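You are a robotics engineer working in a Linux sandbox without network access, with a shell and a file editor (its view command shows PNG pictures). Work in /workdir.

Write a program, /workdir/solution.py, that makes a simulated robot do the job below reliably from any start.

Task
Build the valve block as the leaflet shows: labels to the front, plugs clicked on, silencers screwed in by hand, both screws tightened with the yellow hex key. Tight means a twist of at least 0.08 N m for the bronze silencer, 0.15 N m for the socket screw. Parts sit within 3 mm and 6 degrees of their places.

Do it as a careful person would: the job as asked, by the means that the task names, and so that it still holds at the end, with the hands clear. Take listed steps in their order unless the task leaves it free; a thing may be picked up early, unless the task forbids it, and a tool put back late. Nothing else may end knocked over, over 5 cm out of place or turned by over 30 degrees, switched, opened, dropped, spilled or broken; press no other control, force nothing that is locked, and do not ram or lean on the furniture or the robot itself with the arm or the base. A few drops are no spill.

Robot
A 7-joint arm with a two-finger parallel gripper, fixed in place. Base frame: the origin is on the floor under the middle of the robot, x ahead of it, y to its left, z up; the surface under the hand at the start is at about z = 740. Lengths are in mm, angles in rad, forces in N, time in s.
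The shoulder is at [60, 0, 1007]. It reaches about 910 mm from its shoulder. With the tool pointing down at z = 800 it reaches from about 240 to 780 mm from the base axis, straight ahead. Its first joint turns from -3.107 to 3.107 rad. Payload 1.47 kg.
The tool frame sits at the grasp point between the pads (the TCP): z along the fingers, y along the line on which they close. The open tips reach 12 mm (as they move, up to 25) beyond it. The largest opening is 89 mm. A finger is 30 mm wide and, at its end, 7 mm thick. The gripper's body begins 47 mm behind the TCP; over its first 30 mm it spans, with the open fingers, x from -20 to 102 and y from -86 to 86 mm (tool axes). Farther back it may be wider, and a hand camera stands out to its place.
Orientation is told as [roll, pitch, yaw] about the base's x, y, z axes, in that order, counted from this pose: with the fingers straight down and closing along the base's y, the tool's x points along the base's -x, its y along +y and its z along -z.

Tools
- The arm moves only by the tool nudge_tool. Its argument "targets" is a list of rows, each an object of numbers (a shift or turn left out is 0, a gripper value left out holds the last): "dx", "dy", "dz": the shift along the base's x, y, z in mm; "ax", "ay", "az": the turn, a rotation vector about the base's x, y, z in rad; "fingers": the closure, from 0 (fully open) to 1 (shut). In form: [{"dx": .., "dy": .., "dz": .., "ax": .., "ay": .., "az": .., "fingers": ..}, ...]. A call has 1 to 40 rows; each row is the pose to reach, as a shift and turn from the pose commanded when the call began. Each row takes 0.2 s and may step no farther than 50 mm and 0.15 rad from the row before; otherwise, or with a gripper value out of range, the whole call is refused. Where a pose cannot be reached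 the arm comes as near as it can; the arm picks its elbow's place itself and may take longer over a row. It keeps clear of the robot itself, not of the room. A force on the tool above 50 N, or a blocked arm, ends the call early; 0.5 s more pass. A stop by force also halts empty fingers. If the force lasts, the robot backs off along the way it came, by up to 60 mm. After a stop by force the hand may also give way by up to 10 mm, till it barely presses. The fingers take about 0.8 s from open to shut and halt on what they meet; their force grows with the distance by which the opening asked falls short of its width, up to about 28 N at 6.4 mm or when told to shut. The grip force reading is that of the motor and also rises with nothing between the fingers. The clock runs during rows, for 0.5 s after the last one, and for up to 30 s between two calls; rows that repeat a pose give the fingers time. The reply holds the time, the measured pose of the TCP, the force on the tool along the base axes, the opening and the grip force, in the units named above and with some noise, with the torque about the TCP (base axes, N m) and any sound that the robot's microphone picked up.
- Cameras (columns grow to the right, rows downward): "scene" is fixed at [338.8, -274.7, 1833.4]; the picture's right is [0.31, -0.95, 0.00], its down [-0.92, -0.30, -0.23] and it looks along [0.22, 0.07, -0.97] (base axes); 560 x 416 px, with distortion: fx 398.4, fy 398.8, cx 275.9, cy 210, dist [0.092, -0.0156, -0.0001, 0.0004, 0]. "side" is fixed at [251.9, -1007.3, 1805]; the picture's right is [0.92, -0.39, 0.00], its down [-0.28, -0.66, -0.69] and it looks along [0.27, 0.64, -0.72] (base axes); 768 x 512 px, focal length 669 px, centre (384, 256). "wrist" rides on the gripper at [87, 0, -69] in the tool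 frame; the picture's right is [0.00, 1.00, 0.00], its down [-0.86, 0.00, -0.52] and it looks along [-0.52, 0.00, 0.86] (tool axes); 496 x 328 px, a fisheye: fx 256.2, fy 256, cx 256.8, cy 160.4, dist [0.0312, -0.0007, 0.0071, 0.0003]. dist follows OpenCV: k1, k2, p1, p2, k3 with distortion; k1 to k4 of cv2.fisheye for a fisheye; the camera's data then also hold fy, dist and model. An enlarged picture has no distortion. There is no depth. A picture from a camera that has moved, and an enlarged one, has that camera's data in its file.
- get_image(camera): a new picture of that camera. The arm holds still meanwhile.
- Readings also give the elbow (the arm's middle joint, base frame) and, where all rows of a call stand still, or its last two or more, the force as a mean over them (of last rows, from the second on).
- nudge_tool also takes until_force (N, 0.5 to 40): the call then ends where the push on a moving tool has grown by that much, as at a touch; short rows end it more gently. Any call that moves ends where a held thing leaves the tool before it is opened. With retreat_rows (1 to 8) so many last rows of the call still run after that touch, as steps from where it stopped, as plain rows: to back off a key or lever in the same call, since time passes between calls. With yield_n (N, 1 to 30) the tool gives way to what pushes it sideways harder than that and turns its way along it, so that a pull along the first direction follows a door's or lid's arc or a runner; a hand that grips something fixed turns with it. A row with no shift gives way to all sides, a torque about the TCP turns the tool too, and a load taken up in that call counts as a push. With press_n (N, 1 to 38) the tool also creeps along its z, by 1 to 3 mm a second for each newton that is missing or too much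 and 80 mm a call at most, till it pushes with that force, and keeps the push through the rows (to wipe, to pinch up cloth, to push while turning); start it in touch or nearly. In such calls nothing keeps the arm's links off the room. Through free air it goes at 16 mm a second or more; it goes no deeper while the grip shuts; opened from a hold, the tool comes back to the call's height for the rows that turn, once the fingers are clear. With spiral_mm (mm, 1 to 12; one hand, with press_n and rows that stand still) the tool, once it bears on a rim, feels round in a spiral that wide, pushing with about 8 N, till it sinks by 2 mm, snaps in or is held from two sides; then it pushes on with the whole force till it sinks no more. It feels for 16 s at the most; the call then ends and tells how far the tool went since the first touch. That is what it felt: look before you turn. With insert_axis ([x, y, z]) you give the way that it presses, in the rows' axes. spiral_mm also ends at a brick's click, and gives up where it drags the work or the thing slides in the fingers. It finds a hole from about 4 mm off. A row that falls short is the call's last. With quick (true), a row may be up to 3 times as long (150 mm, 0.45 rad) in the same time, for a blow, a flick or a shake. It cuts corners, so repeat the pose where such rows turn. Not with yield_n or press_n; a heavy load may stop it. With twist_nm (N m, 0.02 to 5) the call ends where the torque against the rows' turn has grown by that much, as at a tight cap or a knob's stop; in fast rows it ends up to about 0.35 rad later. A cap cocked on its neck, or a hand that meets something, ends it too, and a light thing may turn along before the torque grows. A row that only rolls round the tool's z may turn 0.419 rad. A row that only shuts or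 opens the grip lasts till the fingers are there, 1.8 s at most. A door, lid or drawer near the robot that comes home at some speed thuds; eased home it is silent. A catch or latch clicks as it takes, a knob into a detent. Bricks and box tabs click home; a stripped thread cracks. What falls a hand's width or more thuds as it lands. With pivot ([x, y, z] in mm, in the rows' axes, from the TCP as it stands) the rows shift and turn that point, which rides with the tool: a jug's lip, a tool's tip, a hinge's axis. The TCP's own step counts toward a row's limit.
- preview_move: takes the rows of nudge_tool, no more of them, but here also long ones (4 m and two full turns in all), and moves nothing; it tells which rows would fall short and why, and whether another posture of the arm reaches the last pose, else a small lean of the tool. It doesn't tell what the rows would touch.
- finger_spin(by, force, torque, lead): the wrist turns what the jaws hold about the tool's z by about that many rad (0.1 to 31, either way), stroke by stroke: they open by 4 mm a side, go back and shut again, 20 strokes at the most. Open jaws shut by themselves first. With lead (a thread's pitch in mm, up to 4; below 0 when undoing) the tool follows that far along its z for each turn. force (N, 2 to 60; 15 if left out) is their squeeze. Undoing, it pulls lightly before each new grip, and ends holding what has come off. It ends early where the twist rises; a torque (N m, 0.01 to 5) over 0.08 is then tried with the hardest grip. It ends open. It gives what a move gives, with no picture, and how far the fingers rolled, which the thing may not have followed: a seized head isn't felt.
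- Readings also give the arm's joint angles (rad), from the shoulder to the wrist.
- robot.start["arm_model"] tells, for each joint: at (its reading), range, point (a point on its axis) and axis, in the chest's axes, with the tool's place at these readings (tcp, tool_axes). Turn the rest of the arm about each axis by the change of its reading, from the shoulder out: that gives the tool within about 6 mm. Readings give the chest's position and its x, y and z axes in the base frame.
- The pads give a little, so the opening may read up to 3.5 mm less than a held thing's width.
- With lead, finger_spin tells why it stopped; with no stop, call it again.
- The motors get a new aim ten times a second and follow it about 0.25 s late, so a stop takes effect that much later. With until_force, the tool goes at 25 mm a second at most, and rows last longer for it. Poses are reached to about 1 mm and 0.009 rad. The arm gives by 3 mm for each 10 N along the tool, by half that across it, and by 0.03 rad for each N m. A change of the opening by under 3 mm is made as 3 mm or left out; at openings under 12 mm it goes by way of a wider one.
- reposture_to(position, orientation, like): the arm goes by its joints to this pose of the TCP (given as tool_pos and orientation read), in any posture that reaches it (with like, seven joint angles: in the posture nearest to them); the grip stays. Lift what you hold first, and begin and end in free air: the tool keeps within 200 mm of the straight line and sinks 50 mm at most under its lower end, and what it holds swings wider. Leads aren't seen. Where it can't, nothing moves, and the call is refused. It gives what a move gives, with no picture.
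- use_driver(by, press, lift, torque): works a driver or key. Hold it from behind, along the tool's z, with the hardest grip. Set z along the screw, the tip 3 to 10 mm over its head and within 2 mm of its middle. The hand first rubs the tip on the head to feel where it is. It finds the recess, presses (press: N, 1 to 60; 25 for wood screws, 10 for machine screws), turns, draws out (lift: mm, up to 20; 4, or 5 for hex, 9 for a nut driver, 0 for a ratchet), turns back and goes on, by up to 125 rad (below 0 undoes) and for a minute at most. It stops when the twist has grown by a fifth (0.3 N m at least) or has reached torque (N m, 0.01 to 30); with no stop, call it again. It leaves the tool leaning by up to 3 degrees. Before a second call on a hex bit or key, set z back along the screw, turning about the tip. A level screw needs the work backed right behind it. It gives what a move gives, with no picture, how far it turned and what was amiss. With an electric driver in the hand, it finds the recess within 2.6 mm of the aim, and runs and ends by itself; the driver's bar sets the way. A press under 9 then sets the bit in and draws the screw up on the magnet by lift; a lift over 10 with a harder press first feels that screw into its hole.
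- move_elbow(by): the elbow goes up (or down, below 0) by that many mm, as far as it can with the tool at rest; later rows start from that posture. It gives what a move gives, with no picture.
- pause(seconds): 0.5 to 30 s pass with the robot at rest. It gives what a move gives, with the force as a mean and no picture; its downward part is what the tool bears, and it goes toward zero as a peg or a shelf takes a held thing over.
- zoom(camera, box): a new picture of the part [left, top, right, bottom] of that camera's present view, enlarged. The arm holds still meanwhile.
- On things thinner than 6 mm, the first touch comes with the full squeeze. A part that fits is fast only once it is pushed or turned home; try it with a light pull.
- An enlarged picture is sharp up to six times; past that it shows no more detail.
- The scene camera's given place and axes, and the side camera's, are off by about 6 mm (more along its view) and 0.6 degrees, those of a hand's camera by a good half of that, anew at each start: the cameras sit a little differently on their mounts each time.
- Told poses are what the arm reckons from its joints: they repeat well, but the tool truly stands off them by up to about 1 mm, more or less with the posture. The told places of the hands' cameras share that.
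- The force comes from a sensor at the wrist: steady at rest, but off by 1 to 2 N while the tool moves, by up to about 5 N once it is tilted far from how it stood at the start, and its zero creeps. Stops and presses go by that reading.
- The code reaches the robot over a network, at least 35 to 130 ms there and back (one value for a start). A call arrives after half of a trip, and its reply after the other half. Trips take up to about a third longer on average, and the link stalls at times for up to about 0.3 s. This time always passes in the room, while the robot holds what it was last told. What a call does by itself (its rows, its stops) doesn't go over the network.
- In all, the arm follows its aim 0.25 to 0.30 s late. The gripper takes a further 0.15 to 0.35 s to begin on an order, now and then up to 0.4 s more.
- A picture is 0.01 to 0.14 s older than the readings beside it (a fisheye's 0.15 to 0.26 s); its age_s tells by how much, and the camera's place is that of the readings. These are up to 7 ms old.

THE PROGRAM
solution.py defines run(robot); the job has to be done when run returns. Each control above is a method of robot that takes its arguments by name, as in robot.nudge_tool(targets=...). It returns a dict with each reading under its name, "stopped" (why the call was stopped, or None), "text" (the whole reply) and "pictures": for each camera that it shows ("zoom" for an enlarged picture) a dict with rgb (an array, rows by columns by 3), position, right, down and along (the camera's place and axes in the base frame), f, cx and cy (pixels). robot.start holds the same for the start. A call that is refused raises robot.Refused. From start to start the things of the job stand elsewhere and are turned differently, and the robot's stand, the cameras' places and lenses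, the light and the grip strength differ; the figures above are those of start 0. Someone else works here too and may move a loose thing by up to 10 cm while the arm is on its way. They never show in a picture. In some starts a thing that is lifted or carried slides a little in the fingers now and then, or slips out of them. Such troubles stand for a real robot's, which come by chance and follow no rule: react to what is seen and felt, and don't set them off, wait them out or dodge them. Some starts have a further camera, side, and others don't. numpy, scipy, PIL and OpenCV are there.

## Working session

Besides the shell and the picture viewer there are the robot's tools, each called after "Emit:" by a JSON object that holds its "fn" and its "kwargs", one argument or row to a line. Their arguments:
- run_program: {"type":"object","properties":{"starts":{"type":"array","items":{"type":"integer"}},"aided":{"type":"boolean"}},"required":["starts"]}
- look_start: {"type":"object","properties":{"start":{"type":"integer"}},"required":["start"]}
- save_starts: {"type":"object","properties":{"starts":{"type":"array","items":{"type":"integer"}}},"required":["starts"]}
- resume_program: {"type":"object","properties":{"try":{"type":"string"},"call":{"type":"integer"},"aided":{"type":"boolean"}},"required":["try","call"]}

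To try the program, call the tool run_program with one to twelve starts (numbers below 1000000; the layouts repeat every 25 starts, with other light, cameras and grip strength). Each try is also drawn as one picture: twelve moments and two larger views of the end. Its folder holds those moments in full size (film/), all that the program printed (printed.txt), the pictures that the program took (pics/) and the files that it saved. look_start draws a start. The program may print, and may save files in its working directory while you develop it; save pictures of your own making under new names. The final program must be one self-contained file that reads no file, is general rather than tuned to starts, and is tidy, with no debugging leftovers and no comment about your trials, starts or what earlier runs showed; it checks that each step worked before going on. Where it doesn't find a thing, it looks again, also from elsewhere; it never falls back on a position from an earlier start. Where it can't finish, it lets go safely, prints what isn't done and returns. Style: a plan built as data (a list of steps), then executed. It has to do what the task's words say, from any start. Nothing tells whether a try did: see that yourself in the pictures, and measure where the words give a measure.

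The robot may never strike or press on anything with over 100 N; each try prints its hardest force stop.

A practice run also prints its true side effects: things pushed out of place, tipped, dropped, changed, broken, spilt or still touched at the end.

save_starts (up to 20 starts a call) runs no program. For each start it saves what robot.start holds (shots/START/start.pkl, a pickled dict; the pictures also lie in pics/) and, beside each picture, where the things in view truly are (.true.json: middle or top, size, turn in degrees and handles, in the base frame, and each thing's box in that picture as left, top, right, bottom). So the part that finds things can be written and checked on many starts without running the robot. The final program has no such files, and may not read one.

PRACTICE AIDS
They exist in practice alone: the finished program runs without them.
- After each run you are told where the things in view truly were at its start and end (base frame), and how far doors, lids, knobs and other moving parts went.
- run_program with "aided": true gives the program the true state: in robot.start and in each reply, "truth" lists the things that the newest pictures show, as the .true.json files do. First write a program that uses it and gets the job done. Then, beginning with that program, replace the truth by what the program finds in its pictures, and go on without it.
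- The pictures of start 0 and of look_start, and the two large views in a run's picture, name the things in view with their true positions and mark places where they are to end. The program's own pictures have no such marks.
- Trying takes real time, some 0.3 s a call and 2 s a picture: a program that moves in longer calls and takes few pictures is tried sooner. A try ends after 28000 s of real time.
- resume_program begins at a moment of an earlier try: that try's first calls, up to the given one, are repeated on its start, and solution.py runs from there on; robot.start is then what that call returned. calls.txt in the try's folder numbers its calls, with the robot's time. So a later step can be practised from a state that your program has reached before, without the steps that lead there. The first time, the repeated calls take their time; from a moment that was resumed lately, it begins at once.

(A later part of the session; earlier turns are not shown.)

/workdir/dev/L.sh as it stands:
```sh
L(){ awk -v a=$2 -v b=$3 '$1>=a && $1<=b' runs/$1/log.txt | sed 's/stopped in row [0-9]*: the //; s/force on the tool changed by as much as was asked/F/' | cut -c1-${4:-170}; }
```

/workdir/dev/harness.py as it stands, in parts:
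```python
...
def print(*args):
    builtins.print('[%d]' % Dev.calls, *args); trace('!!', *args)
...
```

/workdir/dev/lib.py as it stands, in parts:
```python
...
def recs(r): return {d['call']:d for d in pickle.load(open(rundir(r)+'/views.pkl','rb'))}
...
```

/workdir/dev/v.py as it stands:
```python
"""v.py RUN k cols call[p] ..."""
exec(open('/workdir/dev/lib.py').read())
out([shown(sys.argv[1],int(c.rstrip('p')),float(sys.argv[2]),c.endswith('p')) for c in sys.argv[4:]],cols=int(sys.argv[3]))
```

Emit:
{"fn": "run_program", "kwargs": {
  "starts": [212,213,214,215,216,223,224,201]
}}

```text
start 212: the program ran to its end; ended at 1410 s after 792 calls; force stops 0; side effects: none; picture: runs/037_start212/film.png
truly, at the start (base frame, mm): air valve middle [698.0, 339.0, 760.0], turned -23.0 degrees; air valve middle [746.0, 254.0, 760.0], turned -84.0 degrees; air valve middle [742.0, 193.0, 760.0], turned -61.0 degrees; blanking block middle [590.0, 419.0, 757.0], turned 105.0 degrees; clamp bar middle [429.0, -239.0, 747.0], turned -100.0 degrees; indicator plug middle [551.0, 216.0, 753.0], turned -54.0 degrees; indicator plug middle [627.0, 245.0, 749.0], turned -74.0 degrees; indicator plug middle [545.0, 77.0, 753.0], turned -124.0 degrees; bronze silencer middle [602.0, -291.0, 778.0], turned -107.0 degrees; socket screw middle [578.0, -371.0, 761.0], turned -107.0 degrees; bronze silencer middle [590.0, -331.0, 778.0], turned -107.0 degrees; socket screw middle [566.0, -411.0, 761.0], turned -107.0 degrees; t-handle hex key middle [731.0, -215.0, 801.0], turned -58.0 degrees
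truly, at the end (base frame, mm): air valve middle [640.0, -14.0, 796.0], turned -90.0 degrees; air valve middle [641.0, -46.0, 796.0], turned -90.0 degrees; air valve middle [640.0, 19.0, 796.0], turned -90.0 degrees; blanking block middle [640.0, -78.0, 793.0], turned -90.0 degrees; clamp bar middle [627.0, -29.0, 817.0], turned -90.0 degrees; indicator plug middle [654.0, -14.0, 823.0], turned -90.0 degrees; indicator plug middle [654.0, -46.0, 823.0], turned -90.0 degrees; indicator plug middle [654.0, 19.0, 823.0], turned 90.0 degrees; bronze silencer middle [658.0, 72.0, 789.0], turned -85.0 degrees; socket screw middle [628.0, 48.0, 819.0], turned -23.0 degrees; bronze silencer middle [658.0, -132.0, 789.0], turned -32.0 degrees; socket screw middle [628.0, -108.0, 820.0], turned -58.0 degrees; t-handle hex key middle [732.0, -215.0, 801.0], turned -58.0 degrees; key holder middle [731.0, -215.0, 766.0], turned -58.0 degrees; leaflet middle [903.0, -20.0, 873.0], turned -91.0 degrees
[35] start the left silencer in its port: the silencer slipped out of the fingers
[413] lay the clamp bar on its posts: the clamp bar is not on its seat
[455] lay the clamp bar on its posts: the clamp bar is not on its seat
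[792] done

start 213: the program ran to its end; ended at 1342 s after 733 calls; force stops 0; side effects: none; picture: runs/037_start213/film.png
truly, at the start (base frame, mm): air valve middle [775.0, 364.0, 760.0], turned -78.0 degrees; air valve middle [792.0, 255.0, 760.0], turned -74.0 degrees; air valve middle [676.0, 204.0, 760.0], turned -103.0 degrees; blanking block middle [542.0, 445.0, 757.0], turned -39.0 degrees; clamp bar middle [412.0, 195.0, 747.0], turned 93.0 degrees; indicator plug middle [671.0, 345.0, 753.0], turned -53.0 degrees; indicator plug middle [639.0, 278.0, 749.0], turned 48.0 degrees; indicator plug middle [539.0, 117.0, 753.0], turned -90.0 degrees; bronze silencer middle [472.0, -114.0, 778.0], turned -68.0 degrees; socket screw middle [503.0, -192.0, 761.0], turned -68.0 degrees; bronze silencer middle [488.0, -153.0, 778.0], turned -68.0 degrees; socket screw middle [519.0, -231.0, 761.0], turned -68.0 degrees; parts holder middle [496.0, -172.0, 753.0], turned -68.0 degrees
truly, at the end (base frame, mm): air valve middle [640.0, 4.0, 796.0], turned -89.0 degrees; air valve middle [640.0, 37.0, 796.0], turned -90.0 degrees; air valve middle [640.0, 68.0, 796.0], turned -90.0 degrees; blanking block middle [640.0, -28.0, 793.0], turned -90.0 degrees; clamp bar middle [627.0, 21.0, 817.0], turned 90.0 degrees; indicator plug middle [654.0, 5.0, 823.0], turned 91.0 degrees; indicator plug middle [654.0, 37.0, 823.0], turned 90.0 degrees; indicator plug middle [654.0, 68.0, 823.0], turned -90.0 degrees; bronze silencer middle [658.0, 122.0, 789.0], turned -73.0 degrees; socket screw middle [628.0, 98.0, 819.0], turned 8.0 degrees; bronze silencer middle [658.0, -82.0, 789.0], turned -24.0 degrees; socket screw middle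 [628.0, -58.0, 820.0], turned 12.0 degrees; t-handle hex key middle [695.0, -200.0, 801.0], turned -129.0 degrees; parts holder middle [496.0, -172.0, 753.0], turned -68.0 degrees; key holder middle [696.0, -199.0, 766.0], turned -128.0 degrees; leaflet middle [903.0, -6.0, 873.0], turned -90.0 degrees
[733] done

start 214: the program ran to its end; ended at 1308 s after 724 calls; force stops 0; side effects: none; picture: runs/037_start214/film.png
truly, at the start (base frame, mm): air valve middle [673.0, 271.0, 760.0], turned -108.0 degrees; air valve middle [787.0, 131.0, 760.0], turned 144.0 degrees; air valve middle [658.0, 126.0, 760.0], turned -73.0 degrees; blanking block middle [749.0, 380.0, 757.0], turned -122.0 degrees; clamp bar middle [451.0, 64.0, 747.0], turned -177.0 degrees; indicator plug middle [481.0, 264.0, 749.0], turned 4.0 degrees; indicator plug middle [530.0, 178.0, 753.0], turned -110.0 degrees; indicator plug middle [577.0, 145.0, 753.0], turned -81.0 degrees; bronze silencer middle [517.0, -331.0, 778.0], turned -50.0 degrees; socket screw middle [571.0, -396.0, 761.0], turned -50.0 degrees; bronze silencer middle [544.0, -364.0, 778.0], turned -50.0 degrees; socket screw middle [597.0, -428.0, 761.0], turned -50.0 degrees
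truly, at the end (base frame, mm): air valve middle [640.0, -95.0, 796.0], turned -90.0 degrees; air valve middle [640.0, -63.0, 796.0], turned -90.0 degrees; air valve middle [640.0, -32.0, 796.0], turned -90.0 degrees; blanking block middle [640.0, -128.0, 793.0], turned -90.0 degrees; clamp bar middle [627.0, -79.0, 817.0], turned 90.0 degrees; indicator plug middle [654.0, -95.0, 823.0], turned 90.0 degrees; indicator plug middle [654.0, -32.0, 823.0], turned -90.0 degrees; indicator plug middle [654.0, -63.0, 823.0], turned 90.0 degrees; bronze silencer middle [658.0, 22.0, 789.0], turned -52.0 degrees; socket screw middle [628.0, -2.0, 819.0], turned -20.0 degrees; bronze silencer middle [658.0, -182.0, 789.0], turned -21.0 degrees; socket screw middle [628.0, -158.0, 820.0], turned -80.0 degrees; t-handle hex key middle [724.0, -285.0, 801.0], turned -80.0 degrees
[204] put a valve on station 3: the valve slipped out of the fingers
[724] done

start 215: the program ran to its end; ended at 541 s after 275 calls; force stops 0; side effects: none; picture: runs/037_start215/film.png
truly, at the start (base frame, mm): air valve middle [669.0, 177.0, 760.0], turned -93.0 degrees; air valve middle [758.0, 95.0, 760.0], turned -100.0 degrees; air valve middle [682.0, 25.0, 760.0], turned 12.0 degrees; blanking block middle [680.0, 297.0, 757.0], turned 123.0 degrees; clamp bar middle [456.0, -55.0, 747.0], turned 156.0 degrees; indicator plug middle [596.0, 144.0, 753.0], turned -106.0 degrees; indicator plug middle [547.0, 125.0, 753.0], turned -112.0 degrees; indicator plug middle [733.0, 23.0, 753.0], turned -79.0 degrees; bronze silencer middle [522.0, -313.0, 778.0], turned -64.0 degrees; socket screw middle [558.0, -389.0, 761.0], turned -64.0 degrees; bronze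 silencer middle [540.0, -351.0, 778.0], turned -64.0 degrees; socket screw middle [577.0, -427.0, 761.0], turned -64.0 degrees
truly, at the end (base frame, mm): air valve middle [669.0, 177.0, 760.0], turned -93.0 degrees; air valve middle [758.0, 95.0, 760.0], turned -100.0 degrees; air valve middle [682.0, 25.0, 760.0], turned 12.0 degrees; blanking block middle [680.0, 297.0, 757.0], turned 123.0 degrees; clamp bar middle [456.0, -55.0, 747.0], turned 156.0 degrees; indicator plug middle [596.0, 144.0, 753.0], turned -106.0 degrees; indicator plug middle [547.0, 125.0, 753.0], turned -112.0 degrees; indicator plug middle [733.0, 23.0, 753.0], turned -79.0 degrees; bronze silencer middle [589.0, -347.0, 750.0], turned 93.0 degrees; socket screw middle [558.0, -389.0, 761.0], turned -64.0 degrees; bronze silencer middle [658.0, -78.0, 789.0], turned -34.0 degrees; socket screw middle [577.0, -427.0, 761.0], turned -64.0 degrees
[34] start the left silencer in its port: the silencer slipped out of the fingers
[102] start the right silencer in its port: the fingers did not find the silencer as it was seen
[109] start the right silencer in its port: the fingers did not find the silencer as it was seen
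[116] start the right silencer in its port: the fingers did not find the silencer as it was seen
[165] start the right silencer in its port: no silencer is to be seen
[184] start the right silencer in its port: the fingers did not find the silencer as it was seen
[191] start the right silencer in its port: the fingers did not find the silencer as it was seen
[198] start the right silencer in its port: the fingers did not find the silencer as it was seen
[247] start the right silencer in its port: no silencer is to be seen
[266] start the right silencer in its port: the fingers did not find the silencer as it was seen
[273] start the right silencer in its port: the fingers did not find the silencer as it was seen
[275] Not done from step 3 start the right silencer in its port

start 216: the program ran to its end; ended at 1250 s after 667 calls; force stops 0; side effects: none; picture: runs/037_start216/film.png
truly, at the start (base frame, mm): air valve middle [687.0, 196.0, 760.0], turned -125.0 degrees; air valve middle [711.0, 133.0, 760.0], turned -73.0 degrees; air valve middle [687.0, 22.0, 760.0], turned 169.0 degrees; blanking block middle [593.0, 237.0, 757.0], turned -21.0 degrees; clamp bar middle [430.0, -191.0, 747.0], turned -30.0 degrees; indicator plug middle [531.0, 136.0, 749.0], turned -53.0 degrees; indicator plug middle [473.0, -15.0, 753.0], turned -125.0 degrees; indicator plug middle [582.0, 21.0, 753.0], turned -127.0 degrees; bronze silencer middle [485.0, -338.0, 778.0], turned -97.0 degrees; socket screw middle [475.0, -421.0, 761.0], turned -97.0 degrees; bronze silencer middle [480.0, -380.0, 778.0], turned -97.0 degrees; socket screw middle [470.0, -463.0, 761.0], turned -97.0 degrees; t-handle hex key middle [647.0, -392.0, 801.0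], turned -97.0 degrees; parts holder middle [477.0, -401.0, 753.0], turned -97.0 degrees; key holder middle [647.0, -392.0, 766.0], turned -97.0 degrees
truly, at the end (base frame, mm): air valve middle [640.0, -196.0, 796.0], turned -90.0 degrees; air valve middle [640.0, -164.0, 796.0], turned -91.0 degrees; air valve middle [640.0, -132.0, 796.0], turned -91.0 degrees; blanking block middle [640.0, -228.0, 793.0], turned -90.0 degrees; clamp bar middle [627.0, -180.0, 817.0], turned -90.0 degrees; indicator plug middle [654.0, -196.0, 823.0], turned 90.0 degrees; indicator plug middle [654.0, -132.0, 823.0], turned -91.0 degrees; indicator plug middle [654.0, -164.0, 823.0], turned 89.0 degrees; bronze silencer middle [658.0, -78.0, 789.0], turned -96.0 degrees; socket screw middle [628.0, -102.0, 819.0], turned -20.0 degrees; bronze silencer middle [658.0, -282.0, 789.0], turned -19.0 degrees; socket screw middle [628.0, -258.0, 820.0], turned -99.0 degrees
[667] done

start 223: the program ran to its end; ended at 1274 s after 673 calls; force stops 0; side effects: none; picture: runs/037_start223/film.png
truly, at the start (base frame, mm): air valve middle [787.0, 107.0, 760.0], turned -129.0 degrees; air valve middle [717.0, 138.0, 760.0], turned -107.0 degrees; air valve middle [655.0, 7.0, 760.0], turned -83.0 degrees; blanking block middle [565.0, 297.0, 757.0], turned -45.0 degrees; clamp bar middle [410.0, -188.0, 747.0], turned -164.0 degrees; indicator plug middle [598.0, 133.0, 753.0], turned -79.0 degrees; indicator plug middle [598.0, 74.0, 753.0], turned -85.0 degrees; indicator plug middle [504.0, -2.0, 753.0], turned -115.0 degrees; bronze silencer middle [449.0, -337.0, 778.0], turned -69.0 degrees; socket screw middle [479.0, -415.0, 761.0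], turned -69.0 degrees; bronze silencer middle [464.0, -376.0, 778.0], turned -69.0 degrees; socket screw middle [495.0, -454.0, 761.0], turned -69.0 degrees
truly, at the end (base frame, mm): air valve middle [641.0, -196.0, 796.0], turned -90.0 degrees; air valve middle [641.0, -164.0, 796.0], turned -90.0 degrees; air valve middle [640.0, -132.0, 796.0], turned -90.0 degrees; blanking block middle [640.0, -228.0, 793.0], turned -90.0 degrees; clamp bar middle [627.0, -180.0, 817.0], turned 90.0 degrees; indicator plug middle [655.0, -196.0, 823.0], turned 90.0 degrees; indicator plug middle [655.0, -164.0, 823.0], turned -90.0 degrees; indicator plug middle [654.0, -132.0, 823.0], turned 90.0 degrees; bronze silencer middle [658.0, -78.0, 789.0], turned -70.0 degrees; socket screw middle [628.0, -102.0, 819.0], turned -3.0 degrees; bronze silencer middle [658.0, -282.0, 789.0], turned 26.0 degrees; socket screw middle [628.0, -258.0, 820.0], turned -53.0 degrees
[205] put a valve on station 3: the fingers did not find the valve as it was seen
[673] done

start 224: the program ran to its end; ended at 1242 s after 694 calls; force stops 0; side effects: none; picture: runs/037_start224/film.png
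truly, at the start (base frame, mm): air valve middle [667.0, 390.0, 760.0], turned -18.0 degrees; air valve middle [655.0, 294.0, 760.0], turned -102.0 degrees; air valve middle [687.0, 210.0, 760.0], turned 3.0 degrees; blanking block middle [561.0, 503.0, 757.0], turned -169.0 degrees; clamp bar middle [435.0, 68.0, 747.0], turned -162.0 degrees; indicator plug middle [527.0, 370.0, 753.0], turned -55.0 degrees; indicator plug middle [536.0, 179.0, 753.0], turned -70.0 degrees; indicator plug middle [559.0, 242.0, 753.0], turned -76.0 degrees; bronze silencer middle [544.0, -144.0, 778.0], turned -90.0 degrees; socket screw middle [544.0, -228.0, 761.0], turned -90.0 degrees; bronze silencer middle [544.0, -186.0, 778.0], turned -90.0 degrees; socket screw middle [544.0, -270.0, 761.0], turned -90.0 degrees
truly, at the end (base frame, mm): air valve middle [640.0, 4.0, 796.0], turned -90.0 degrees; air valve middle [640.0, 36.0, 796.0], turned -89.0 degrees; air valve middle [640.0, 68.0, 796.0], turned -90.0 degrees; blanking block middle [640.0, -28.0, 793.0], turned -90.0 degrees; clamp bar middle [627.0, 20.0, 817.0], turned 90.0 degrees; indicator plug middle [654.0, 4.0, 823.0], turned 90.0 degrees; indicator plug middle [654.0, 69.0, 823.0], turned -90.0 degrees; indicator plug middle [654.0, 36.0, 823.0], turned 91.0 degrees; bronze silencer middle [658.0, 122.0, 789.0], turned -65.0 degrees; socket screw middle [628.0, 98.0, 819.0], turned -9.0 degrees; bronze silencer middle [658.0, -82.0, 789.0], turned -56.0 degrees; socket screw middle [628.0, -58.0, 820.0], turned -54.0 degrees; parts holder middle [544.0, -207.0, 753.0], turned -90.0 degrees; t-handle hex key middle [758.0, -266.0, 801.0], turned -122.0 degrees; leaflet middle [878.0, 74.0, 873.0],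 turned -87.0 degrees
[302] put a plug on valve 3: the plug slipped out of the fingers
[311] put a plug on valve 3: the plug is not where it was
[575] tighten the left screw with the key: the hex key has slid in the fingers
[694] done

start 201: the program ran to its end; ended at 1899 s after 1206 calls; force stops 0; side effects: none; picture: runs/037_start201/film.png
truly, at the start (base frame, mm): air valve middle [646.0, 142.0, 760.0], turned 2.0 degrees; air valve middle [666.0, 202.0, 760.0], turned -108.0 degrees; air valve middle [713.0, 131.0, 760.0], turned -57.0 degrees; blanking block middle [655.0, 314.0, 757.0], turned -142.0 degrees; clamp bar middle [402.0, -97.0, 747.0], turned -42.0 degrees; indicator plug middle [722.0, 284.0, 753.0], turned -64.0 degrees; indicator plug middle [585.0, 204.0, 749.0], turned 156.0 degrees; indicator plug middle [539.0, 39.0, 753.0], turned -124.0 degrees; bronze silencer middle [530.0, -317.0, 778.0], turned -107.0 degrees; socket screw middle [505.0, -398.0, 761.0], turned -107.0 degrees; bronze silencer middle [518.0, -357.0, 778.0], turned -107.0 degrees; socket screw middle [493.0, -438.0, 761.0], turned -107.0 degrees; parts holder middle [512.0, -377.0, 753.0], turned -107.0 degrees; t-handle hex key middle [662.0, -310.0, 801.0], turned -90.0 degrees; key holder middle [662.0, -310.0, 766.0], turned -90.0 degrees
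truly, at the end (base frame, mm): air valve middle [640.0, -64.0, 796.0], turned -90.0 degrees; air valve middle [640.0, -96.0, 796.0], turned -90.0 degrees; air valve middle [640.0, -32.0, 796.0], turned -90.0 degrees; blanking block middle [640.0, -128.0, 793.0], turned -90.0 degrees; clamp bar middle [627.0, -79.0, 817.0], turned -90.0 degrees; indicator plug middle [654.0, -96.0, 823.0], turned 90.0 degrees; indicator plug middle [654.0, -64.0, 823.0], turned 91.0 degrees; indicator plug middle [654.0, -32.0, 823.0], turned -90.0 degrees; bronze silencer middle [658.0, 22.0, 789.0], turned -98.0 degrees; socket screw middle [628.0, -2.0, 819.0], turned -9.0 degrees; bronze silencer middle [658.0, -182.0, 789.0], turned -56.0 degrees; socket screw middle [628.0, -158.0, 820.0], turned -82.0 degrees; t-handle hex key middle [660.0, -309.0, 801.0], turned 90.0 degrees; leaflet middle [876.0, -37.0, 873.0], turned -96.0 degrees
[315] put the blanking block on station 4: the blanking block does not go into its seat
[334] put the blanking block on station 4: the blanking block has slid in the fingers
[427] put the blanking block on station 4: the blanking block does not go into its seat
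[510] put the blanking block on station 4: the blanking block does not go into its seat
[605] put the blanking block on station 4: the blanking block does not go into its seat
[648] put the blanking block on station 4: the blanking block has slid in the fingers
[664] put the blanking block on station 4: the blanking block slipped out of the fingers
[693] put the blanking block on station 4: the blanking block slipped out of the fingers
[760] put a plug on valve 2: the plug slipped out of the fingers
[1113] tighten the right screw with the key: the hex key has slid in the fingers
[1206] done
```

```bash
cd /workdir; . dev/L.sh; L 037_start215 28 42 190; L 037_start215 92 120 190;  python3 - <<'E'
exec(open('/workdir/dev/lib.py').read())
print([c for c in recs('037_start215') if 28<c<120])
E
```

```text
  28   66.9 examined silencer <[ 522.8 -312.9  766.1] yaw 0.08 zz 1.00> P(a536 s1.00 p0.96 e0.93 m277) [(1, 0), (3, 0), (4, 0)]
  28   66.9 pick silencer <[ 522.8 -312.9  766.1] yaw -0.08 zz 1.00> 19 <[ 0.  0. 41.] yaw 1.57 zz -1.00> None
  31   71.6 before closing P(a608 s1.00 p0.88 e0.94 m265) 0.416
  33   74.3 >> held thing left the tool
  34   75.3 !! start the left silencer in its port: the silencer slipped out of the fingers
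  36   76.7 noticed silencer <[ 584.8 -334.7  749.8] yaw 0.40 zz -0.04> P(a579 s1.00 p0.98 e0.76 m178)
  38   84.7 examined silencer <[ 539.9 -351.8  766. ] yaw 0.01 zz 1.00> P(a542 s1.00 p0.96 e0.95 m289) [(1, 0), (2, 0), (3, 0)]
  38   84.7 pick silencer <[ 539.9 -351.8  766. ] yaw -0.56 zz 1.00> 19 <[ 0.  0. 41.] yaw 1.57 zz -1.00> None
  41   89.4 before closing P(a607 s1.00 p0.86 e0.95 m272) 0.858
  93  209.3 measured silencer [ 0.12 -0.48  0.01] [ 0.05 -0.03  0.68][-0.     0.    -0.001] P(a563 s1.00 p0.91 e0.92 m262)
  93  209.3 ==== step 3 start the right silencer in its port cpu 43
  97  219.8 examined silencer <[ 585.1 -334.8  749.9] yaw 0.41 zz -0.04> P(a425 s1.00 p0.89 e0.91 m137) []
  97  219.8 pick silencer <[ 585.1 -334.8  749.9] yaw 0.40 zz -0.04> 39 <[ 6.8 21.  12.5] yaw -2.88 zz 0.00> <[ 493.1 -223.4  749.8] yaw 0.39 zz -0.04>
 100  229.3 before closing P(a2 s1.00 p0.00 e0.80 m5) 32.690
 102  232.2 !! start the right silencer in its port: the fingers did not find the silencer as it was seen
 104  238.8 examined silencer <[ 584.7 -334.8  749.9] yaw 0.42 zz -0.04> P(a417 s1.00 p0.90 e0.90 m134) []
 104  238.8 pick silencer <[ 584.7 -334.8  749.9] yaw 0.41 zz -0.04> 39 <[ 6.8 21.  12.5] yaw -2.88 zz 0.00> <[ 493.1 -223.4  749.8] yaw 0.39 zz -0.04>
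 107  248.2 before closing P(a3 s1.00 p0.00 e0.67 m3) 36.109
 109  250.8 !! start the right silencer in its port: the fingers did not find the silencer as it was seen
 111  257.3 examined silencer <[ 584.6 -335.1  749.9] yaw 0.42 zz -0.04> P(a396 s1.00 p0.95 e0.89 m133) [(1, 0)]
 111  257.3 pick silencer <[ 584.6 -335.2  749.9] yaw 0.40 zz -0.04> 39 <[ 6.8 21.  12.5] yaw -2.88 zz 0.00> <[ 493.1 -223.4  749.8] yaw 0.39 zz -0.04>
 114  267.4 before closing P(a1 s1.00 p0.00 e0.79 m5) 20.966
 116  270.0 !! start the right silencer in its port: the fingers did not find the silencer as it was seen
[31, 36, 38, 41, 45, 51, 58, 61, 63, 93, 97, 100, 104, 107, 111, 114, 119]
```

```bash
cd /workdir; . dev/L.sh; L 037_start201 222 340 170 | grep -v " over "; echo;  L 037_start212 385 500 170 | grep -v " over "
```

```text
 224  436.1 examined blanking block <[654.6 314.3 739.8] yaw 0.68 zz 1.00> P(a1985 s1.00 p1.00 e0.83 m372) [(16, 0), (16, 56), (19, 56), (64, 62), (68, 40), (69, 40)]
 224  436.1 pick blanking block <[654.5 314.3 739.7] yaw 0.68 zz 1.00> 52 <[ 0.   0.  32.3] yaw -0.00 zz -1.00> None
 227  441.6 before closing P(a2152 s1.00 p1.00 e0.81 m388) 0.828
 231  452.8 base manifold [-0.34  0.15  0.01] P(a6458 s0.49 p0.98 e0.83 m663)
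 231  452.8 held 1 [-0.58 -0.37 -2.53][0.003 0.004 0.011] P(a1888 s0.88 p0.97 e0.55 m208) P(a1906 s0.89 p1.00 e1.00 m465)
 235  460.2 rim 0.187 F
 237  461.2 base manifold [-0.16 -0.06  0.  ] P(a5499 s0.41 p0.87 e0.89 m512)
 237  461.2 held 0 [ 0.36 -0.18  0.01][ 0.    -0.015  0.   ] P(a1720 s0.88 p1.00 e0.99 m417) P(a1720 s0.88 p1.00 e0.99 m417)
 240  465.2 tap [0. 0. 0.] [-0.24  0.27  8.1 ] [-0.3 -0.7  0.4]
 242  466.2 base manifold [-0.2  -0.04 -0.  ] P(a5280 s0.40 p0.86 e0.88 m529)
 242  466.2 held 0 [-0.01  0.    0.02][ 0.001 -0.     0.001] P(a1736 s0.88 p1.00 e0.98 m414) P(a1736 s0.88 p1.00 e0.98 m414)
 244  469.1 tap [ 0.3 -0.3  0. ] [ 0.8  -0.57  8.03] [-0.5 -0.5  0.3]
 246  470.1 base manifold [-0.06 -0.33 -0.01] P(a5284 s0.40 p0.86 e0.89 m521)
 246  470.1 held 0 [0.03 0.06 0.02][ 0.    -0.001 -0.001] P(a1714 s0.88 p1.00 e0.98 m412) P(a1714 s0.88 p1.00 e0.98 m412)
 249  473.9 tap [-0.3 -0.3  0. ] [0.1  0.56 7.85] [-0.4 -0.7  0.4]
 251  474.9 base manifold [-0.08 -0.1  -0.  ] P(a5272 s0.40 p0.86 e0.84 m471)
 251  474.9 held 0 [-0.01  0.06  0.02][-0.     0.    -0.002] P(a1732 s0.88 p1.00 e0.98 m415) P(a1732 s0.88 p1.00 e0.98 m415)
 254  479.2 tap [-0.6 -0.6  0. ] [ 0.46 -0.99  8.26] [-0.4 -0.5  0.4]
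 256  480.4 base manifold [-0.03  0.15  0.  ] P(a6149 s0.47 p0.88 e0.86 m499)
 256  480.4 held 0 [-0.02  0.07  0.02][-0.     0.001 -0.001] P(a1719 s0.88 p1.00 e0.99 m414) P(a1719 s0.88 p1.00 e0.99 m414)
 259  484.7 tap [-0.9 -0.3  0. ] [-1.26 -0.46  8.17] [ 0.1 -0.8  0.3]
 261  485.7 base manifold [ 0.06 -0.19 -0.  ] P(a6149 s0.47 p0.88 e0.88 m540)
 261  485.7 held 0 [-0.03  0.05  0.01][-0.     0.001 -0.001] P(a1724 s0.88 p1.00 e0.99 m418) P(a1724 s0.88 p1.00 e0.99 m418)
 263  489.0 tap [0.9 0.6 0. ] [1.   0.35 8.29] [-0.3 -0.7  0.3]
 265  490.0 base manifold [ 0.18 -0.16  0.  ] P(a5202 s0.40 p0.85 e0.89 m520)
 265  490.0 held 0 [-0.01  0.04  0.01][-0.    -0.001 -0.002] P(a1737 s0.88 p1.00 e0.97 m409) P(a1737 s0.88 p1.00 e0.97 m409)
 268  493.9 tap [-0.6 -0.6  0. ] [-0.87 -1.38  7.9 ] [-0.1 -0.4  0.3]
 270  494.9 base manifold [ 0.02 -0.11 -0.  ] P(a6049 s0.46 p0.88 e0.90 m543)
 270  494.9 held 0 [0.01 0.08 0.01][-0.     0.    -0.001] P(a1687 s0.88 p1.00 e0.95 m393) P(a1687 s0.88 p1.00 e0.95 m393)
 273  499.1 tap [-0.9  0.9  0. ] [-1.39  0.97  8.31] [-0.2 -0.5  0.4]
 275  500.1 base manifold [ 0.03 -0.16 -0.  ] P(a5385 s0.41 p0.86 e0.88 m529)
 275  500.1 held 0 [-0.1   0.02  0.01][-0.001  0.004 -0.002] P(a1752 s0.88 p1.00 e0.95 m388) P(a1752 s0.88 p1.00 e0.95 m388)
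 278  503.9 tap [-0.3 -0.3  0. ] [-0.42 -0.06  8.02] [-0.4 -0.6  0.4]
 280  504.9 base manifold [ 0.01 -0.29 -0.01] P(a5842 s0.44 p0.87 e0.87 m508)
 280  504.9 held 0 [0.02 0.07 0.01][-0.    -0.002 -0.002] P(a1729 s0.88 p1.00 e0.94 m377) P(a1729 s0.88 p1.00 e0.94 m377)
 283  509.2 tap [0.3 1.5 0. ] [0.43 1.29 8.23] [ 0.  -0.6  0.4]
 285  510.2 base manifold [ 0.06 -0.18  0.  ] P(a5171 s0.40 p0.85 e0.91 m564)
 285  510.2 held 0 [-0.08  0.03  0.01][-0.     0.002 -0.001] P(a1761 s0.88 p1.00 e0.93 m377) P(a1761 s0.88 p1.00 e0.93 m377)
 288  514.1 tap [1.8 0.  0. ] [ 2.34 -0.61  8.23] [-0.3 -0.6  0.4]
 290  515.1 base manifold [-0.03 -0.13  0.01] P(a6129 s0.46 p0.87 e0.91 m571)
 290  515.1 held 0 [0.02 0.08 0.01][ 0.001  0.002 -0.001] P(a1738 s0.88 p1.00 e0.94 m377) P(a1738 s0.88 p1.00 e0.94 m377)
 293  519.1 tap [-0.6  1.8  0. ] [-0.34  1.36  8.03] [-0.4 -0.6  0.2]
 295  520.1 base manifold [-0.05 -0.11 -0.  ] P(a5261 s0.41 p0.84 e0.89 m522)
 295  520.1 held 0 [-0.03  0.07  0.01][-0.    -0.    -0.001] P(a1762 s0.88 p1.00 e0.91 m367) P(a1762 s0.88 p1.00 e0.91 m367)
 298  523.9 tap [ 0.3 -1.8  0. ] [ 0.51 -1.78  8.15] [-0.1 -0.8  0.5]
 300  524.9 base manifold [-0.07 -0.14 -0.01] P(a6060 s0.46 p0.88 e0.91 m567)
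 300  524.9 held 0 [-0.04  0.07  0.  ][ 0.     0.001 -0.001] P(a1714 s0.88 p1.00 e0.91 m359) P(a1714 s0.88 p1.00 e0.91 m359)
 303  528.9 tap [1.8 0.9 0. ] [1.35 0.61 8.06] [-0.4 -0.7  0.5]
 305  530.0 base manifold [-0.04 -0.05  0.  ] P(a5200 s0.40 p0.85 e0.85 m480)
 305  530.0 held 0 [0.03 0.11 0.01][ 0.001 -0.002 -0.001] P(a1738 s0.88 p1.00 e0.90 m359) P(a1738 s0.88 p1.00 e0.90 m359)
 308  534.3 tap [-0.3 -0.6  0. ] [ 0.09 -1.11  8.35] [-0.4 -0.6  0.6]
 310  535.3 base manifold [0.03 0.04 0.  ] P(a5960 s0.46 p0.88 e0.82 m436)
 310  535.3 held 0 [-0.02  0.3   0.  ][ 0.003  0.002 -0.001] P(a1712 s0.88 p1.00 e0.79 m305) P(a1712 s0.88 p1.00 e0.79 m305)
 313  541.5 tap [-2.1  0.   0. ] [-1.88  0.97  8.15] [-0.2 -0.7  0.4]
 315  543.8 !! put the blanking block on station 4: the blanking block does not go into its seat
 317  545.0 base manifold [-0.12  0.16  0.02] P(a6470 s0.50 p0.96 e0.87 m740)
 317  545.0 held 0 [0.03 0.36 0.03][ 0.003 -0.001 -0.003] P(a1916 s0.89 p1.00 e0.75 m321) P(a1916 s0.89 p1.00 e0.75 m321)
 321  554.0 rim 0.091 F
 323  555.1 base manifold [-0.28 -0.12 -0.  ] P(a5833 s0.44 p0.88 e0.87 m515)
 323  555.1 held 0 [0.04 0.38 0.  ][ 0.004  0.002 -0.001] P(a1729 s0.87 p0.99 e0.67 m251) P(a1729 s0.87 p0.99 e0.67 m251)
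 326  561.3 tap [0. 0. 0.] [0.73 0.36 8.1 ] [-0.1 -0.7  0.6]
 328  562.3 base manifold [ 0.14 -0.28 -0.  ] P(a5433 s0.41 p0.85 e0.87 m523)
 328  562.3 held 1 [-0.28  1.89  0.15][0.051 0.011 0.023] P(a1728 s0.88 p1.00 e0.61 m223) P(a1716 s0.87 p1.00 e0.83 m318)
 331  568.3 tap [-0.3  0.   0. ] [-0.44 -0.02  9.26] [-0.9 -0.9  0.6]
 333  569.3 base manifold [-0.04  0.27  0.  ] P(a6260 s0.47 p0.86 e0.79 m427)
 333  569.3 held 1 [-0.67  1.91  2.28][ 0.03  -0.024 -0.036] P(a1723 s0.89 p1.00 e0.34 m112) P(a1689 s0.86 p1.00 e0.70 m248)
 334  572.8 !! put the blanking block on station 4: the blanking block has slid in the fingers
 336  579.7 held 1 [-0.56  3.88  0.32][0.104 0.006 0.021] P(a1838 s0.87 p0.97 e0.27 m76) P(a1788 s0.86 p0.98 e0.68 m248)

 387  723.9 examined clamp bar <[ 428.5 -237.7  740.3] yaw 1.39 zz 1.00> P(a4296 s1.00 p0.99 e0.90 m849) [(3, 0)]
 387  723.9 pick clamp bar <[ 428.5 -237.8  740.5] yaw -1.75 zz 1.00> 26 <[44.   0.  27.9] yaw -0.00 zz -1.00> None
 390  728.6 before closing P(a4377 s1.00 p0.97 e0.93 m864) 0.532
 394  738.1 base manifold [ 0.2  -0.23  0.  ] P(a5972 s0.57 p0.96 e0.90 m688)
 394  738.1 held 0 [-0.09 -0.02 -0.05][ 0.001 -0.003  0.   ] P(a4380 s1.00 p0.96 e0.94 m875) P(a4380 s1.00 p0.96 e0.94 m875)
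 397  743.5 rim 0.409 F
 399  744.6 base manifold [ 0.25 -0.01  0.  ] P(a6330 s0.65 p0.98 e0.80 m488)
 399  744.6 held 0 [0.28 0.02 0.06][ 0.003 -0.    -0.   ] P(a4375 s1.00 p0.96 e0.95 m884) P(a4375 s1.00 p0.96 e0.95 m884)
 402  749.4 tap [0. 0. 0.] [ 0.36 -0.48  3.38] [-0.6  0.1 -0.8]
 403  751.6 pushed [ 0.75 -0.61  0.93] [-0.2  0.1  1.2]
 404  753.5 home 0.933 False
 407  755.9 measured clamp bar [-0.34  0.16  0.  ] [0.18 1.15 0.66][-0.009  0.021 -0.004] P(a4308 s1.00 p0.98 e0.89 m829)
 410  759.1 measured clamp bar [0.43 0.05 0.01] [ 0.26 -0.11  1.14][-0.021  0.022  0.   ] P(a4530 s1.00 p0.90 e0.81 m722)
 413  763.2 measured clamp bar [ 0.55 -0.31  0.  ] [ 0.77 -0.37  0.87][-0.028  0.02   0.002] P(a4496 s1.00 p0.82 e0.90 m752)
 413  763.2 !! lay the clamp bar on its posts: the clamp bar is not on its seat
 427  785.7 noticed clamp bar <[628.4 -29.  812.2] yaw 1.56 zz 1.00> P(a4772 s1.00 p1.00 e0.98 m1134)
 429  791.1 examined clamp bar <[628.1 -29.9 812.2] yaw -1.57 zz 1.00> P(a4312 s1.00 p0.99 e0.79 m734) [(16, 2), (653, 39), (686, 39), (733, 60), (734, 60), (750, 60)]
 429  791.1 pick clamp bar <[628.1 -29.8 812.3] yaw -1.57 zz 1.00> 26 <[44.   0.  27.9] yaw -0.00 zz -1.00> None
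 432  797.0 before closing P(a4383 s1.00 p0.97 e0.94 m878) 1.040
 436  801.1 base manifold [ 0.42 -0.1   0.  ] P(a5950 s0.58 p0.96 e0.86 m635)
 436  801.1 held 0 [ 0.17  0.01 -0.05][-0.003 -0.004 -0.   ] P(a4383 s1.00 p0.96 e0.92 m854) P(a4383 s1.00 p0.96 e0.92 m854)
 440  807.9 rim -0.107 F
 442  809.0 base manifold [ 0.52 -0.12  0.  ] P(a6296 s0.65 p0.98 e0.83 m523)
 442  809.0 held 0 [-0.06  0.03 -0.01][-0.002  0.002 -0.   ] P(a4382 s1.00 p0.96 e0.97 m901) P(a4382 s1.00 p0.96 e0.97 m901)
 444  812.9 tap [0. 0. 0.] [0.09 0.21 2.72] [-0.7  0.   0.1]
 445  815.0 pushed [0.47 0.26 1.41] [-0.5 -0.1  1.3]
 446  816.7 home 1.411 False
 449  819.0 measured clamp bar [-0.29  0.29  0.01] [-0.56  1.38  0.77][-0.011  0.015 -0.003] P(a4311 s1.00 p0.98 e0.88 m819)
 452  822.1 measured clamp bar [0.01 0.09 0.02] [-0.57  0.04  1.24][-0.023  0.024  0.   ] P(a4548 s1.00 p0.89 e0.83 m734)
 455  826.3 measured clamp bar [ 0.53 -0.27  0.  ] [ 0.16 -0.35  0.82][-0.03   0.022  0.002] P(a4501 s1.00 p0.88 e0.83 m724)
 455  826.3 !! lay the clamp bar on its posts: the clamp bar is not on its seat
 469  848.2 noticed clamp bar <[628.5 -29.  812.6] yaw 1.56 zz 1.00> P(a4773 s1.00 p1.00 e0.96 m1108)
 471  853.2 examined clamp bar <[629.1 -28.9 812.7] yaw -1.57 zz 1.00> P(a4317 s1.00 p0.99 e0.88 m827) [(106, 3), (755, 40), (755, 40), (755, 40), (804, 60)]
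 471  853.2 pick clamp bar <[629.1 -29.  812.7] yaw -1.57 zz 1.00> 26 <[44.   0.  27.9] yaw -0.00 zz -1.00> None
 474  858.5 before closing P(a4386 s1.00 p0.97 e0.96 m895) 1.017
 478  862.6 base manifold [ 0.36 -0.18  0.  ] P(a5686 s0.56 p0.98 e0.88 m677)
 478  862.6 held 0 [ 0.01  0.08 -0.09][-0.002 -0.     0.001] P(a4384 s1.00 p0.96 e0.94 m876) P(a4384 s1.00 p0.96 e0.94 m876)
 481  868.0 rim -0.526 F
 483  869.1 base manifold [ 0.67 -0.09  0.  ] P(a6139 s0.65 p0.98 e0.80 m492)
 483  869.1 held 0 [-0.42 -0.   -0.07][-0.     0.001 -0.   ] P(a4391 s1.00 p0.96 e0.92 m855) P(a4391 s1.00 p0.96 e0.92 m855)
 486  873.7 tap [0. 0. 0.] [0.01 0.9  5.23] [-0.9  0.4  0.9]
 488  874.7 base manifold [-0.28 -0.03  0.  ] P(a6193 s0.64 p0.98 e0.88 m774)
 488  874.7 held 0 [ 0.09 -0.08 -0.1 ][-0.001 -0.002  0.   ] P(a4391 s1.00 p0.96 e0.84 m764) P(a4391 s1.00 p0.96 e0.84 m764)
 490  878.4 tap [ 0.  -0.3  0. ] [ 0.3  -0.17  1.23] [-0.4  0.2  1.3]
 491  880.2 home 1.133 False
 494  883.0 measured clamp bar [-0.56 -0.    0.01] [-0.19  0.12  0.18][-0.01  -0.001 -0.005] P(a4301 s1.00 p0.98 e0.96 m903)
 494  883.0 ==== step 16 start the left screw in its post cpu 112
 497  887.9 examined screw <[ 577.4 -370.3  766. ] yaw -0.25 zz 1.00> P(a177 s1.00 p0.99 e0.98 m89) [(1, 0), (1, 0), (1, 0)]
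 497  887.9 pick screw <[ 577.4 -370.3  766. ] yaw 2.68 zz 1.00> 13 <[ 0.  -2.1 28.3] yaw 1.57 zz -1.00> None
 500  892.9 before closing P(a184 s1.00 p0.99 e0.97 m89) 0.204
```

```bash
cd /workdir; grep -h "examined blanking\|pick blanking\|!!.*blanking" runs/037_start201/log.txt | cut -c1-200; echo; for r in runs/037_start2{12,13,14,16,23,24}; do grep -h "examined blanking\|noticed blanking" $r/log.txt | cut -c1-190; echo; done; python3 dev/v.py 037_start201 1 4 224p 227p 231p 237p; cp view/a.png view/b.png; python3 dev/v.py 037_start215 1 4 36 97 100 104
```

```text
 224  436.1 examined blanking block <[654.6 314.3 739.8] yaw 0.68 zz 1.00> P(a1985 s1.00 p1.00 e0.83 m372) [(16, 0), (16, 56), (19, 56), (64, 62), (68, 40), (69, 40)]
 224  436.1 pick blanking block <[654.5 314.3 739.7] yaw 0.68 zz 1.00> 52 <[ 0.   0.  32.3] yaw -0.00 zz -1.00> None
 315  543.8 !! put the blanking block on station 4: the blanking block does not go into its seat
 334  572.8 !! put the blanking block on station 4: the blanking block has slid in the fingers
 342  588.5 examined blanking block <[512.6 -72.6 740. ] yaw -1.17 zz 1.00> P(a1991 s1.00 p1.00 e1.00 m474) [(0, 0), (17, 56), (17, 56), (17, 56), (65, 40), (82, 62)]
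 342  588.5 pick blanking block <[512.6 -72.6 740.1] yaw -1.17 zz 1.00> 52 <[ 0.   0.  32.3] yaw -0.00 zz -1.00> None
 427  686.5 !! put the blanking block on station 4: the blanking block does not go into its seat
 510  771.4 !! put the blanking block on station 4: the blanking block does not go into its seat
 518  786.5 examined blanking block <[499.8 -80.4 740. ] yaw -1.56 zz 1.00> P(a1986 s1.00 p1.00 e1.00 m473) [(0, 0), (0, 0), (16, 56), (16, 56), (65, 40), (82, 62)]
 518  786.5 pick blanking block <[499.8 -80.3 740.1] yaw -1.56 zz 1.00> 52 <[ 0.   0.  32.3] yaw -0.00 zz -1.00> None
 605  885.9 !! put the blanking block on station 4: the blanking block does not go into its seat
 648  943.2 !! put the blanking block on station 4: the blanking block has slid in the fingers
 656  959.1 examined blanking block <[513.1 -72.7 740. ] yaw -1.17 zz 1.00> P(a1996 s1.00 p1.00 e1.00 m491) [(0, 0), (33, 56), (33, 56), (33, 56), (65, 40), (99, 62)]
 656  959.1 pick blanking block <[513.1 -72.7 740. ] yaw -1.17 zz 1.00> 52 <[ 0.   0.  32.3] yaw -0.00 zz -1.00> None
 664  971.2 !! put the blanking block on station 4: the blanking block slipped out of the fingers
 670  981.0 examined blanking block <[ 546.2 -212.   750.9] yaw 0.06 zz 0.00> P(a2046 s1.00 p1.00 e1.00 m459) [(17, 56), (17, 56), (17, 56), (47, 40), (47, 40), (55, 62)]
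 670  981.0 pick blanking block <[ 546.1 -211.9  751. ] yaw 0.11 zz 0.00> 52 <[18.   0.  27.1] yaw 3.14 zz -0.50> <[ 460. -240.  740.] yaw -2.36 zz 1.00>
 687 1010.8 examined blanking block <[ 461.5 -240.3  740. ] yaw -2.35 zz 1.00> P(a1990 s1.00 p1.00 e1.00 m473) [(0, 0), (16, 56), (16, 56), (65, 40), (82, 62), (82, 62)]
 687 1010.8 pick blanking block <[ 461.5 -240.3  740.1] yaw -2.35 zz 1.00> 52 <[ 0.   0.  32.3] yaw -0.00 zz -1.00> None
 693 1020.6 !! put the blanking block on station 4: the blanking block slipped out of the fingers
 698 1029.3 examined blanking block <[ 478.8 -250.4  740. ] yaw -2.12 zz 1.00> P(a2036 s1.00 p1.00 e1.00 m478) [(0, 0), (0, 56), (0, 56), (65, 40), (65, 40), (65, 62)]
 701 1033.9 examined blanking block <[ 479.7 -250.6  740. ] yaw 1.01 zz 1.00> P(a1844 s1.00 p1.00 e0.99 m581) [(0, 0), (115, 56), (116, 56), (116, 56), (219, 40), (231, 62)]
 704 1038.6 examined blanking block <[ 479.2 -251.1  740.1] yaw 1.02 zz 1.00> P(a2039 s1.00 p1.00 e1.00 m478) [(0, 0), (117, 56), (118, 56), (267, 40), (267, 40), (280, 62)]
 704 1038.6 pick blanking block <[ 479.2 -251.   740.1] yaw 1.02 zz 1.00> 52 <[ 1.2  0.  32.3] yaw 0.00 zz -1.00> None

  26   34.6 noticed blanking block <[588.6 418.8 740. ] yaw -1.31 zz 1.00> P(a1961 s1.00 p0.95 e0.93 m539)
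 250  482.6 examined blanking block <[588.8 418.8 740. ] yaw 1.83 zz 1.00> P(a1979 s1.00 p1.00 e1.00 m472) [(0, 0), (16, 56), (16, 56), (58, 40), (77, 62), (77, 62)]
 253  489.3 examined blanking block <[589.2 418.3 739.9] yaw 1.83 zz 1.00> P(a1982 s1.00 p1.00 e1.00 m472) [(0, 56), (0, 0), (0, 0), (0, 56), (103, 40), (106, 62)]
 256  494.6 examined blanking block <[589.  418.4 740. ] yaw 1.83 zz 1.00> P(a1610 s1.00 p0.93 e0.99 m444) [(2, 0), (112, 56), (115, 56), (116, 56), (146, 40), (263, 62)]
 259  500.2 examined blanking block <[589.2 418.2 740. ] yaw 1.83 zz 1.00> P(a1978 s1.00 p1.00 e1.00 m472) [(0, 0), (1, 0), (97, 56), (98, 56), (190, 40), (290, 62)]

  26   33.6 noticed blanking block <[542.6 443.5 740. ] yaw -0.68 zz 1.00> P(a1917 s1.00 p0.95 e0.94 m533)
 247  495.4 examined blanking block <[542.5 444.5 740. ] yaw -0.67 zz 1.00> P(a1978 s1.00 p1.00 e1.00 m472) [(0, 0), (16, 56), (16, 56), (65, 40), (81, 62), (81, 62)]

  26   32.3 noticed blanking block <[749.1 378.5 740. ] yaw -2.16 zz 1.00> P(a1976 s1.00 p0.98 e0.94 m562)
 234  461.0 examined blanking block <[748.6 379.5 740. ] yaw 1.00 zz 1.00> P(a2131 s1.00 p1.00 e1.00 m504) [(0, 56), (0, 0), (0, 0), (0, 56), (61, 62), (63, 40)]
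 237  469.3 examined blanking block <[748.7 379.3 740. ] yaw -2.14 zz 1.00> P(a1687 s1.00 p0.96 e0.99 m550) [(4, 0), (111, 56), (111, 56), (111, 56), (207, 40), (220, 62)]
 240  477.9 examined blanking block <[748.6 379.4 740. ] yaw -2.14 zz 1.00> P(a2130 s1.00 p1.00 e1.00 m506) [(0, 0), (2, 0), (92, 56), (92, 56), (246, 62), (249, 40)]
 254  499.4 examined blanking block <[620.4 279.9 740. ] yaw 1.18 zz 1.00> P(a1970 s1.00 p1.00 e1.00 m471) [(0, 0), (16, 56), (16, 56), (16, 56), (61, 40), (78, 62)]
 257  506.0 examined blanking block <[620.6 279.6 739.9] yaw 1.18 zz 1.00> P(a1976 s1.00 p1.00 e1.00 m472) [(0, 0), (0, 56), (0, 56), (109, 40), (109, 62), (109, 62)]
 260  511.1 examined blanking block <[620.4 279.7 739.9] yaw -1.96 zz 1.00> P(a1742 s1.00 p0.98 e0.99 m565) [(0, 0), (118, 56), (119, 56), (119, 56), (259, 40), (275, 62)]
 263  519.9 examined blanking block <[620.5 279.7 739.9] yaw -1.96 zz 1.00> P(a1973 s1.00 p1.00 e1.00 m472) [(1, 0), (103, 56), (103, 56), (301, 62), (304, 40), (304, 40)]

  25   37.2 noticed blanking block <[593.2 236.8 740. ] yaw -0.38 zz 1.00> P(a1269 s1.00 p0.98 e0.95 m424)
 243  475.9 examined blanking block <[592.9 236.1 740. ] yaw 2.77 zz 1.00> P(a1968 s1.00 p1.00 e1.00 m455) [(0, 56), (0, 0), (0, 0), (0, 56), (64, 40), (65, 62)]
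 246  480.5 examined blanking block <[592.8 236.5 740. ] yaw -0.38 zz 1.00> P(a1709 s1.00 p0.93 e0.99 m546) [(2, 0), (102, 56), (119, 56), (119, 56), (217, 40), (231, 62)]
 249  485.1 examined blanking block <[592.7 236.3 740. ] yaw -0.38 zz 1.00> P(a1967 s1.00 p1.00 e1.00 m455) [(0, 0), (2, 0), (119, 56), (119, 56), (264, 40), (278, 62)]

  26   34.0 noticed blanking block <[566.2 297.7 740. ] yaw -0.79 zz 1.00> P(a2055 s1.00 p0.96 e0.93 m539)
 235  477.0 examined blanking block <[565.7 297.1 740. ] yaw 2.35 zz 1.00> P(a1965 s1.00 p1.00 e1.00 m471) [(0, 56), (0, 0), (0, 0), (0, 56), (64, 62), (64, 40)]
 238  481.3 examined blanking block <[565.9 297.4 740. ] yaw -0.79 zz 1.00> P(a1732 s1.00 p0.98 e1.00 m562) [(1, 0), (121, 56), (121, 56), (121, 56), (213, 40), (233, 62)]
 241  485.8 examined blanking block <[566.2 297.1 740. ] yaw -0.79 zz 1.00> P(a1962 s1.00 p1.00 e1.00 m470) [(1, 0), (1, 0), (137, 56), (138, 56), (258, 40), (296, 62)]

  26   35.0 noticed blanking block <[560.9 503.7 740. ] yaw -2.95 zz 1.00> P(a1532 s1.00 p0.94 e0.86 m358)
 218  430.3 examined blanking block <[561.5 503.5 740. ] yaw -2.95 zz 1.00> P(a1963 s1.00 p1.00 e1.00 m470) [(0, 0), (16, 56), (16, 56), (16, 56), (61, 40), (77, 62)]
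```

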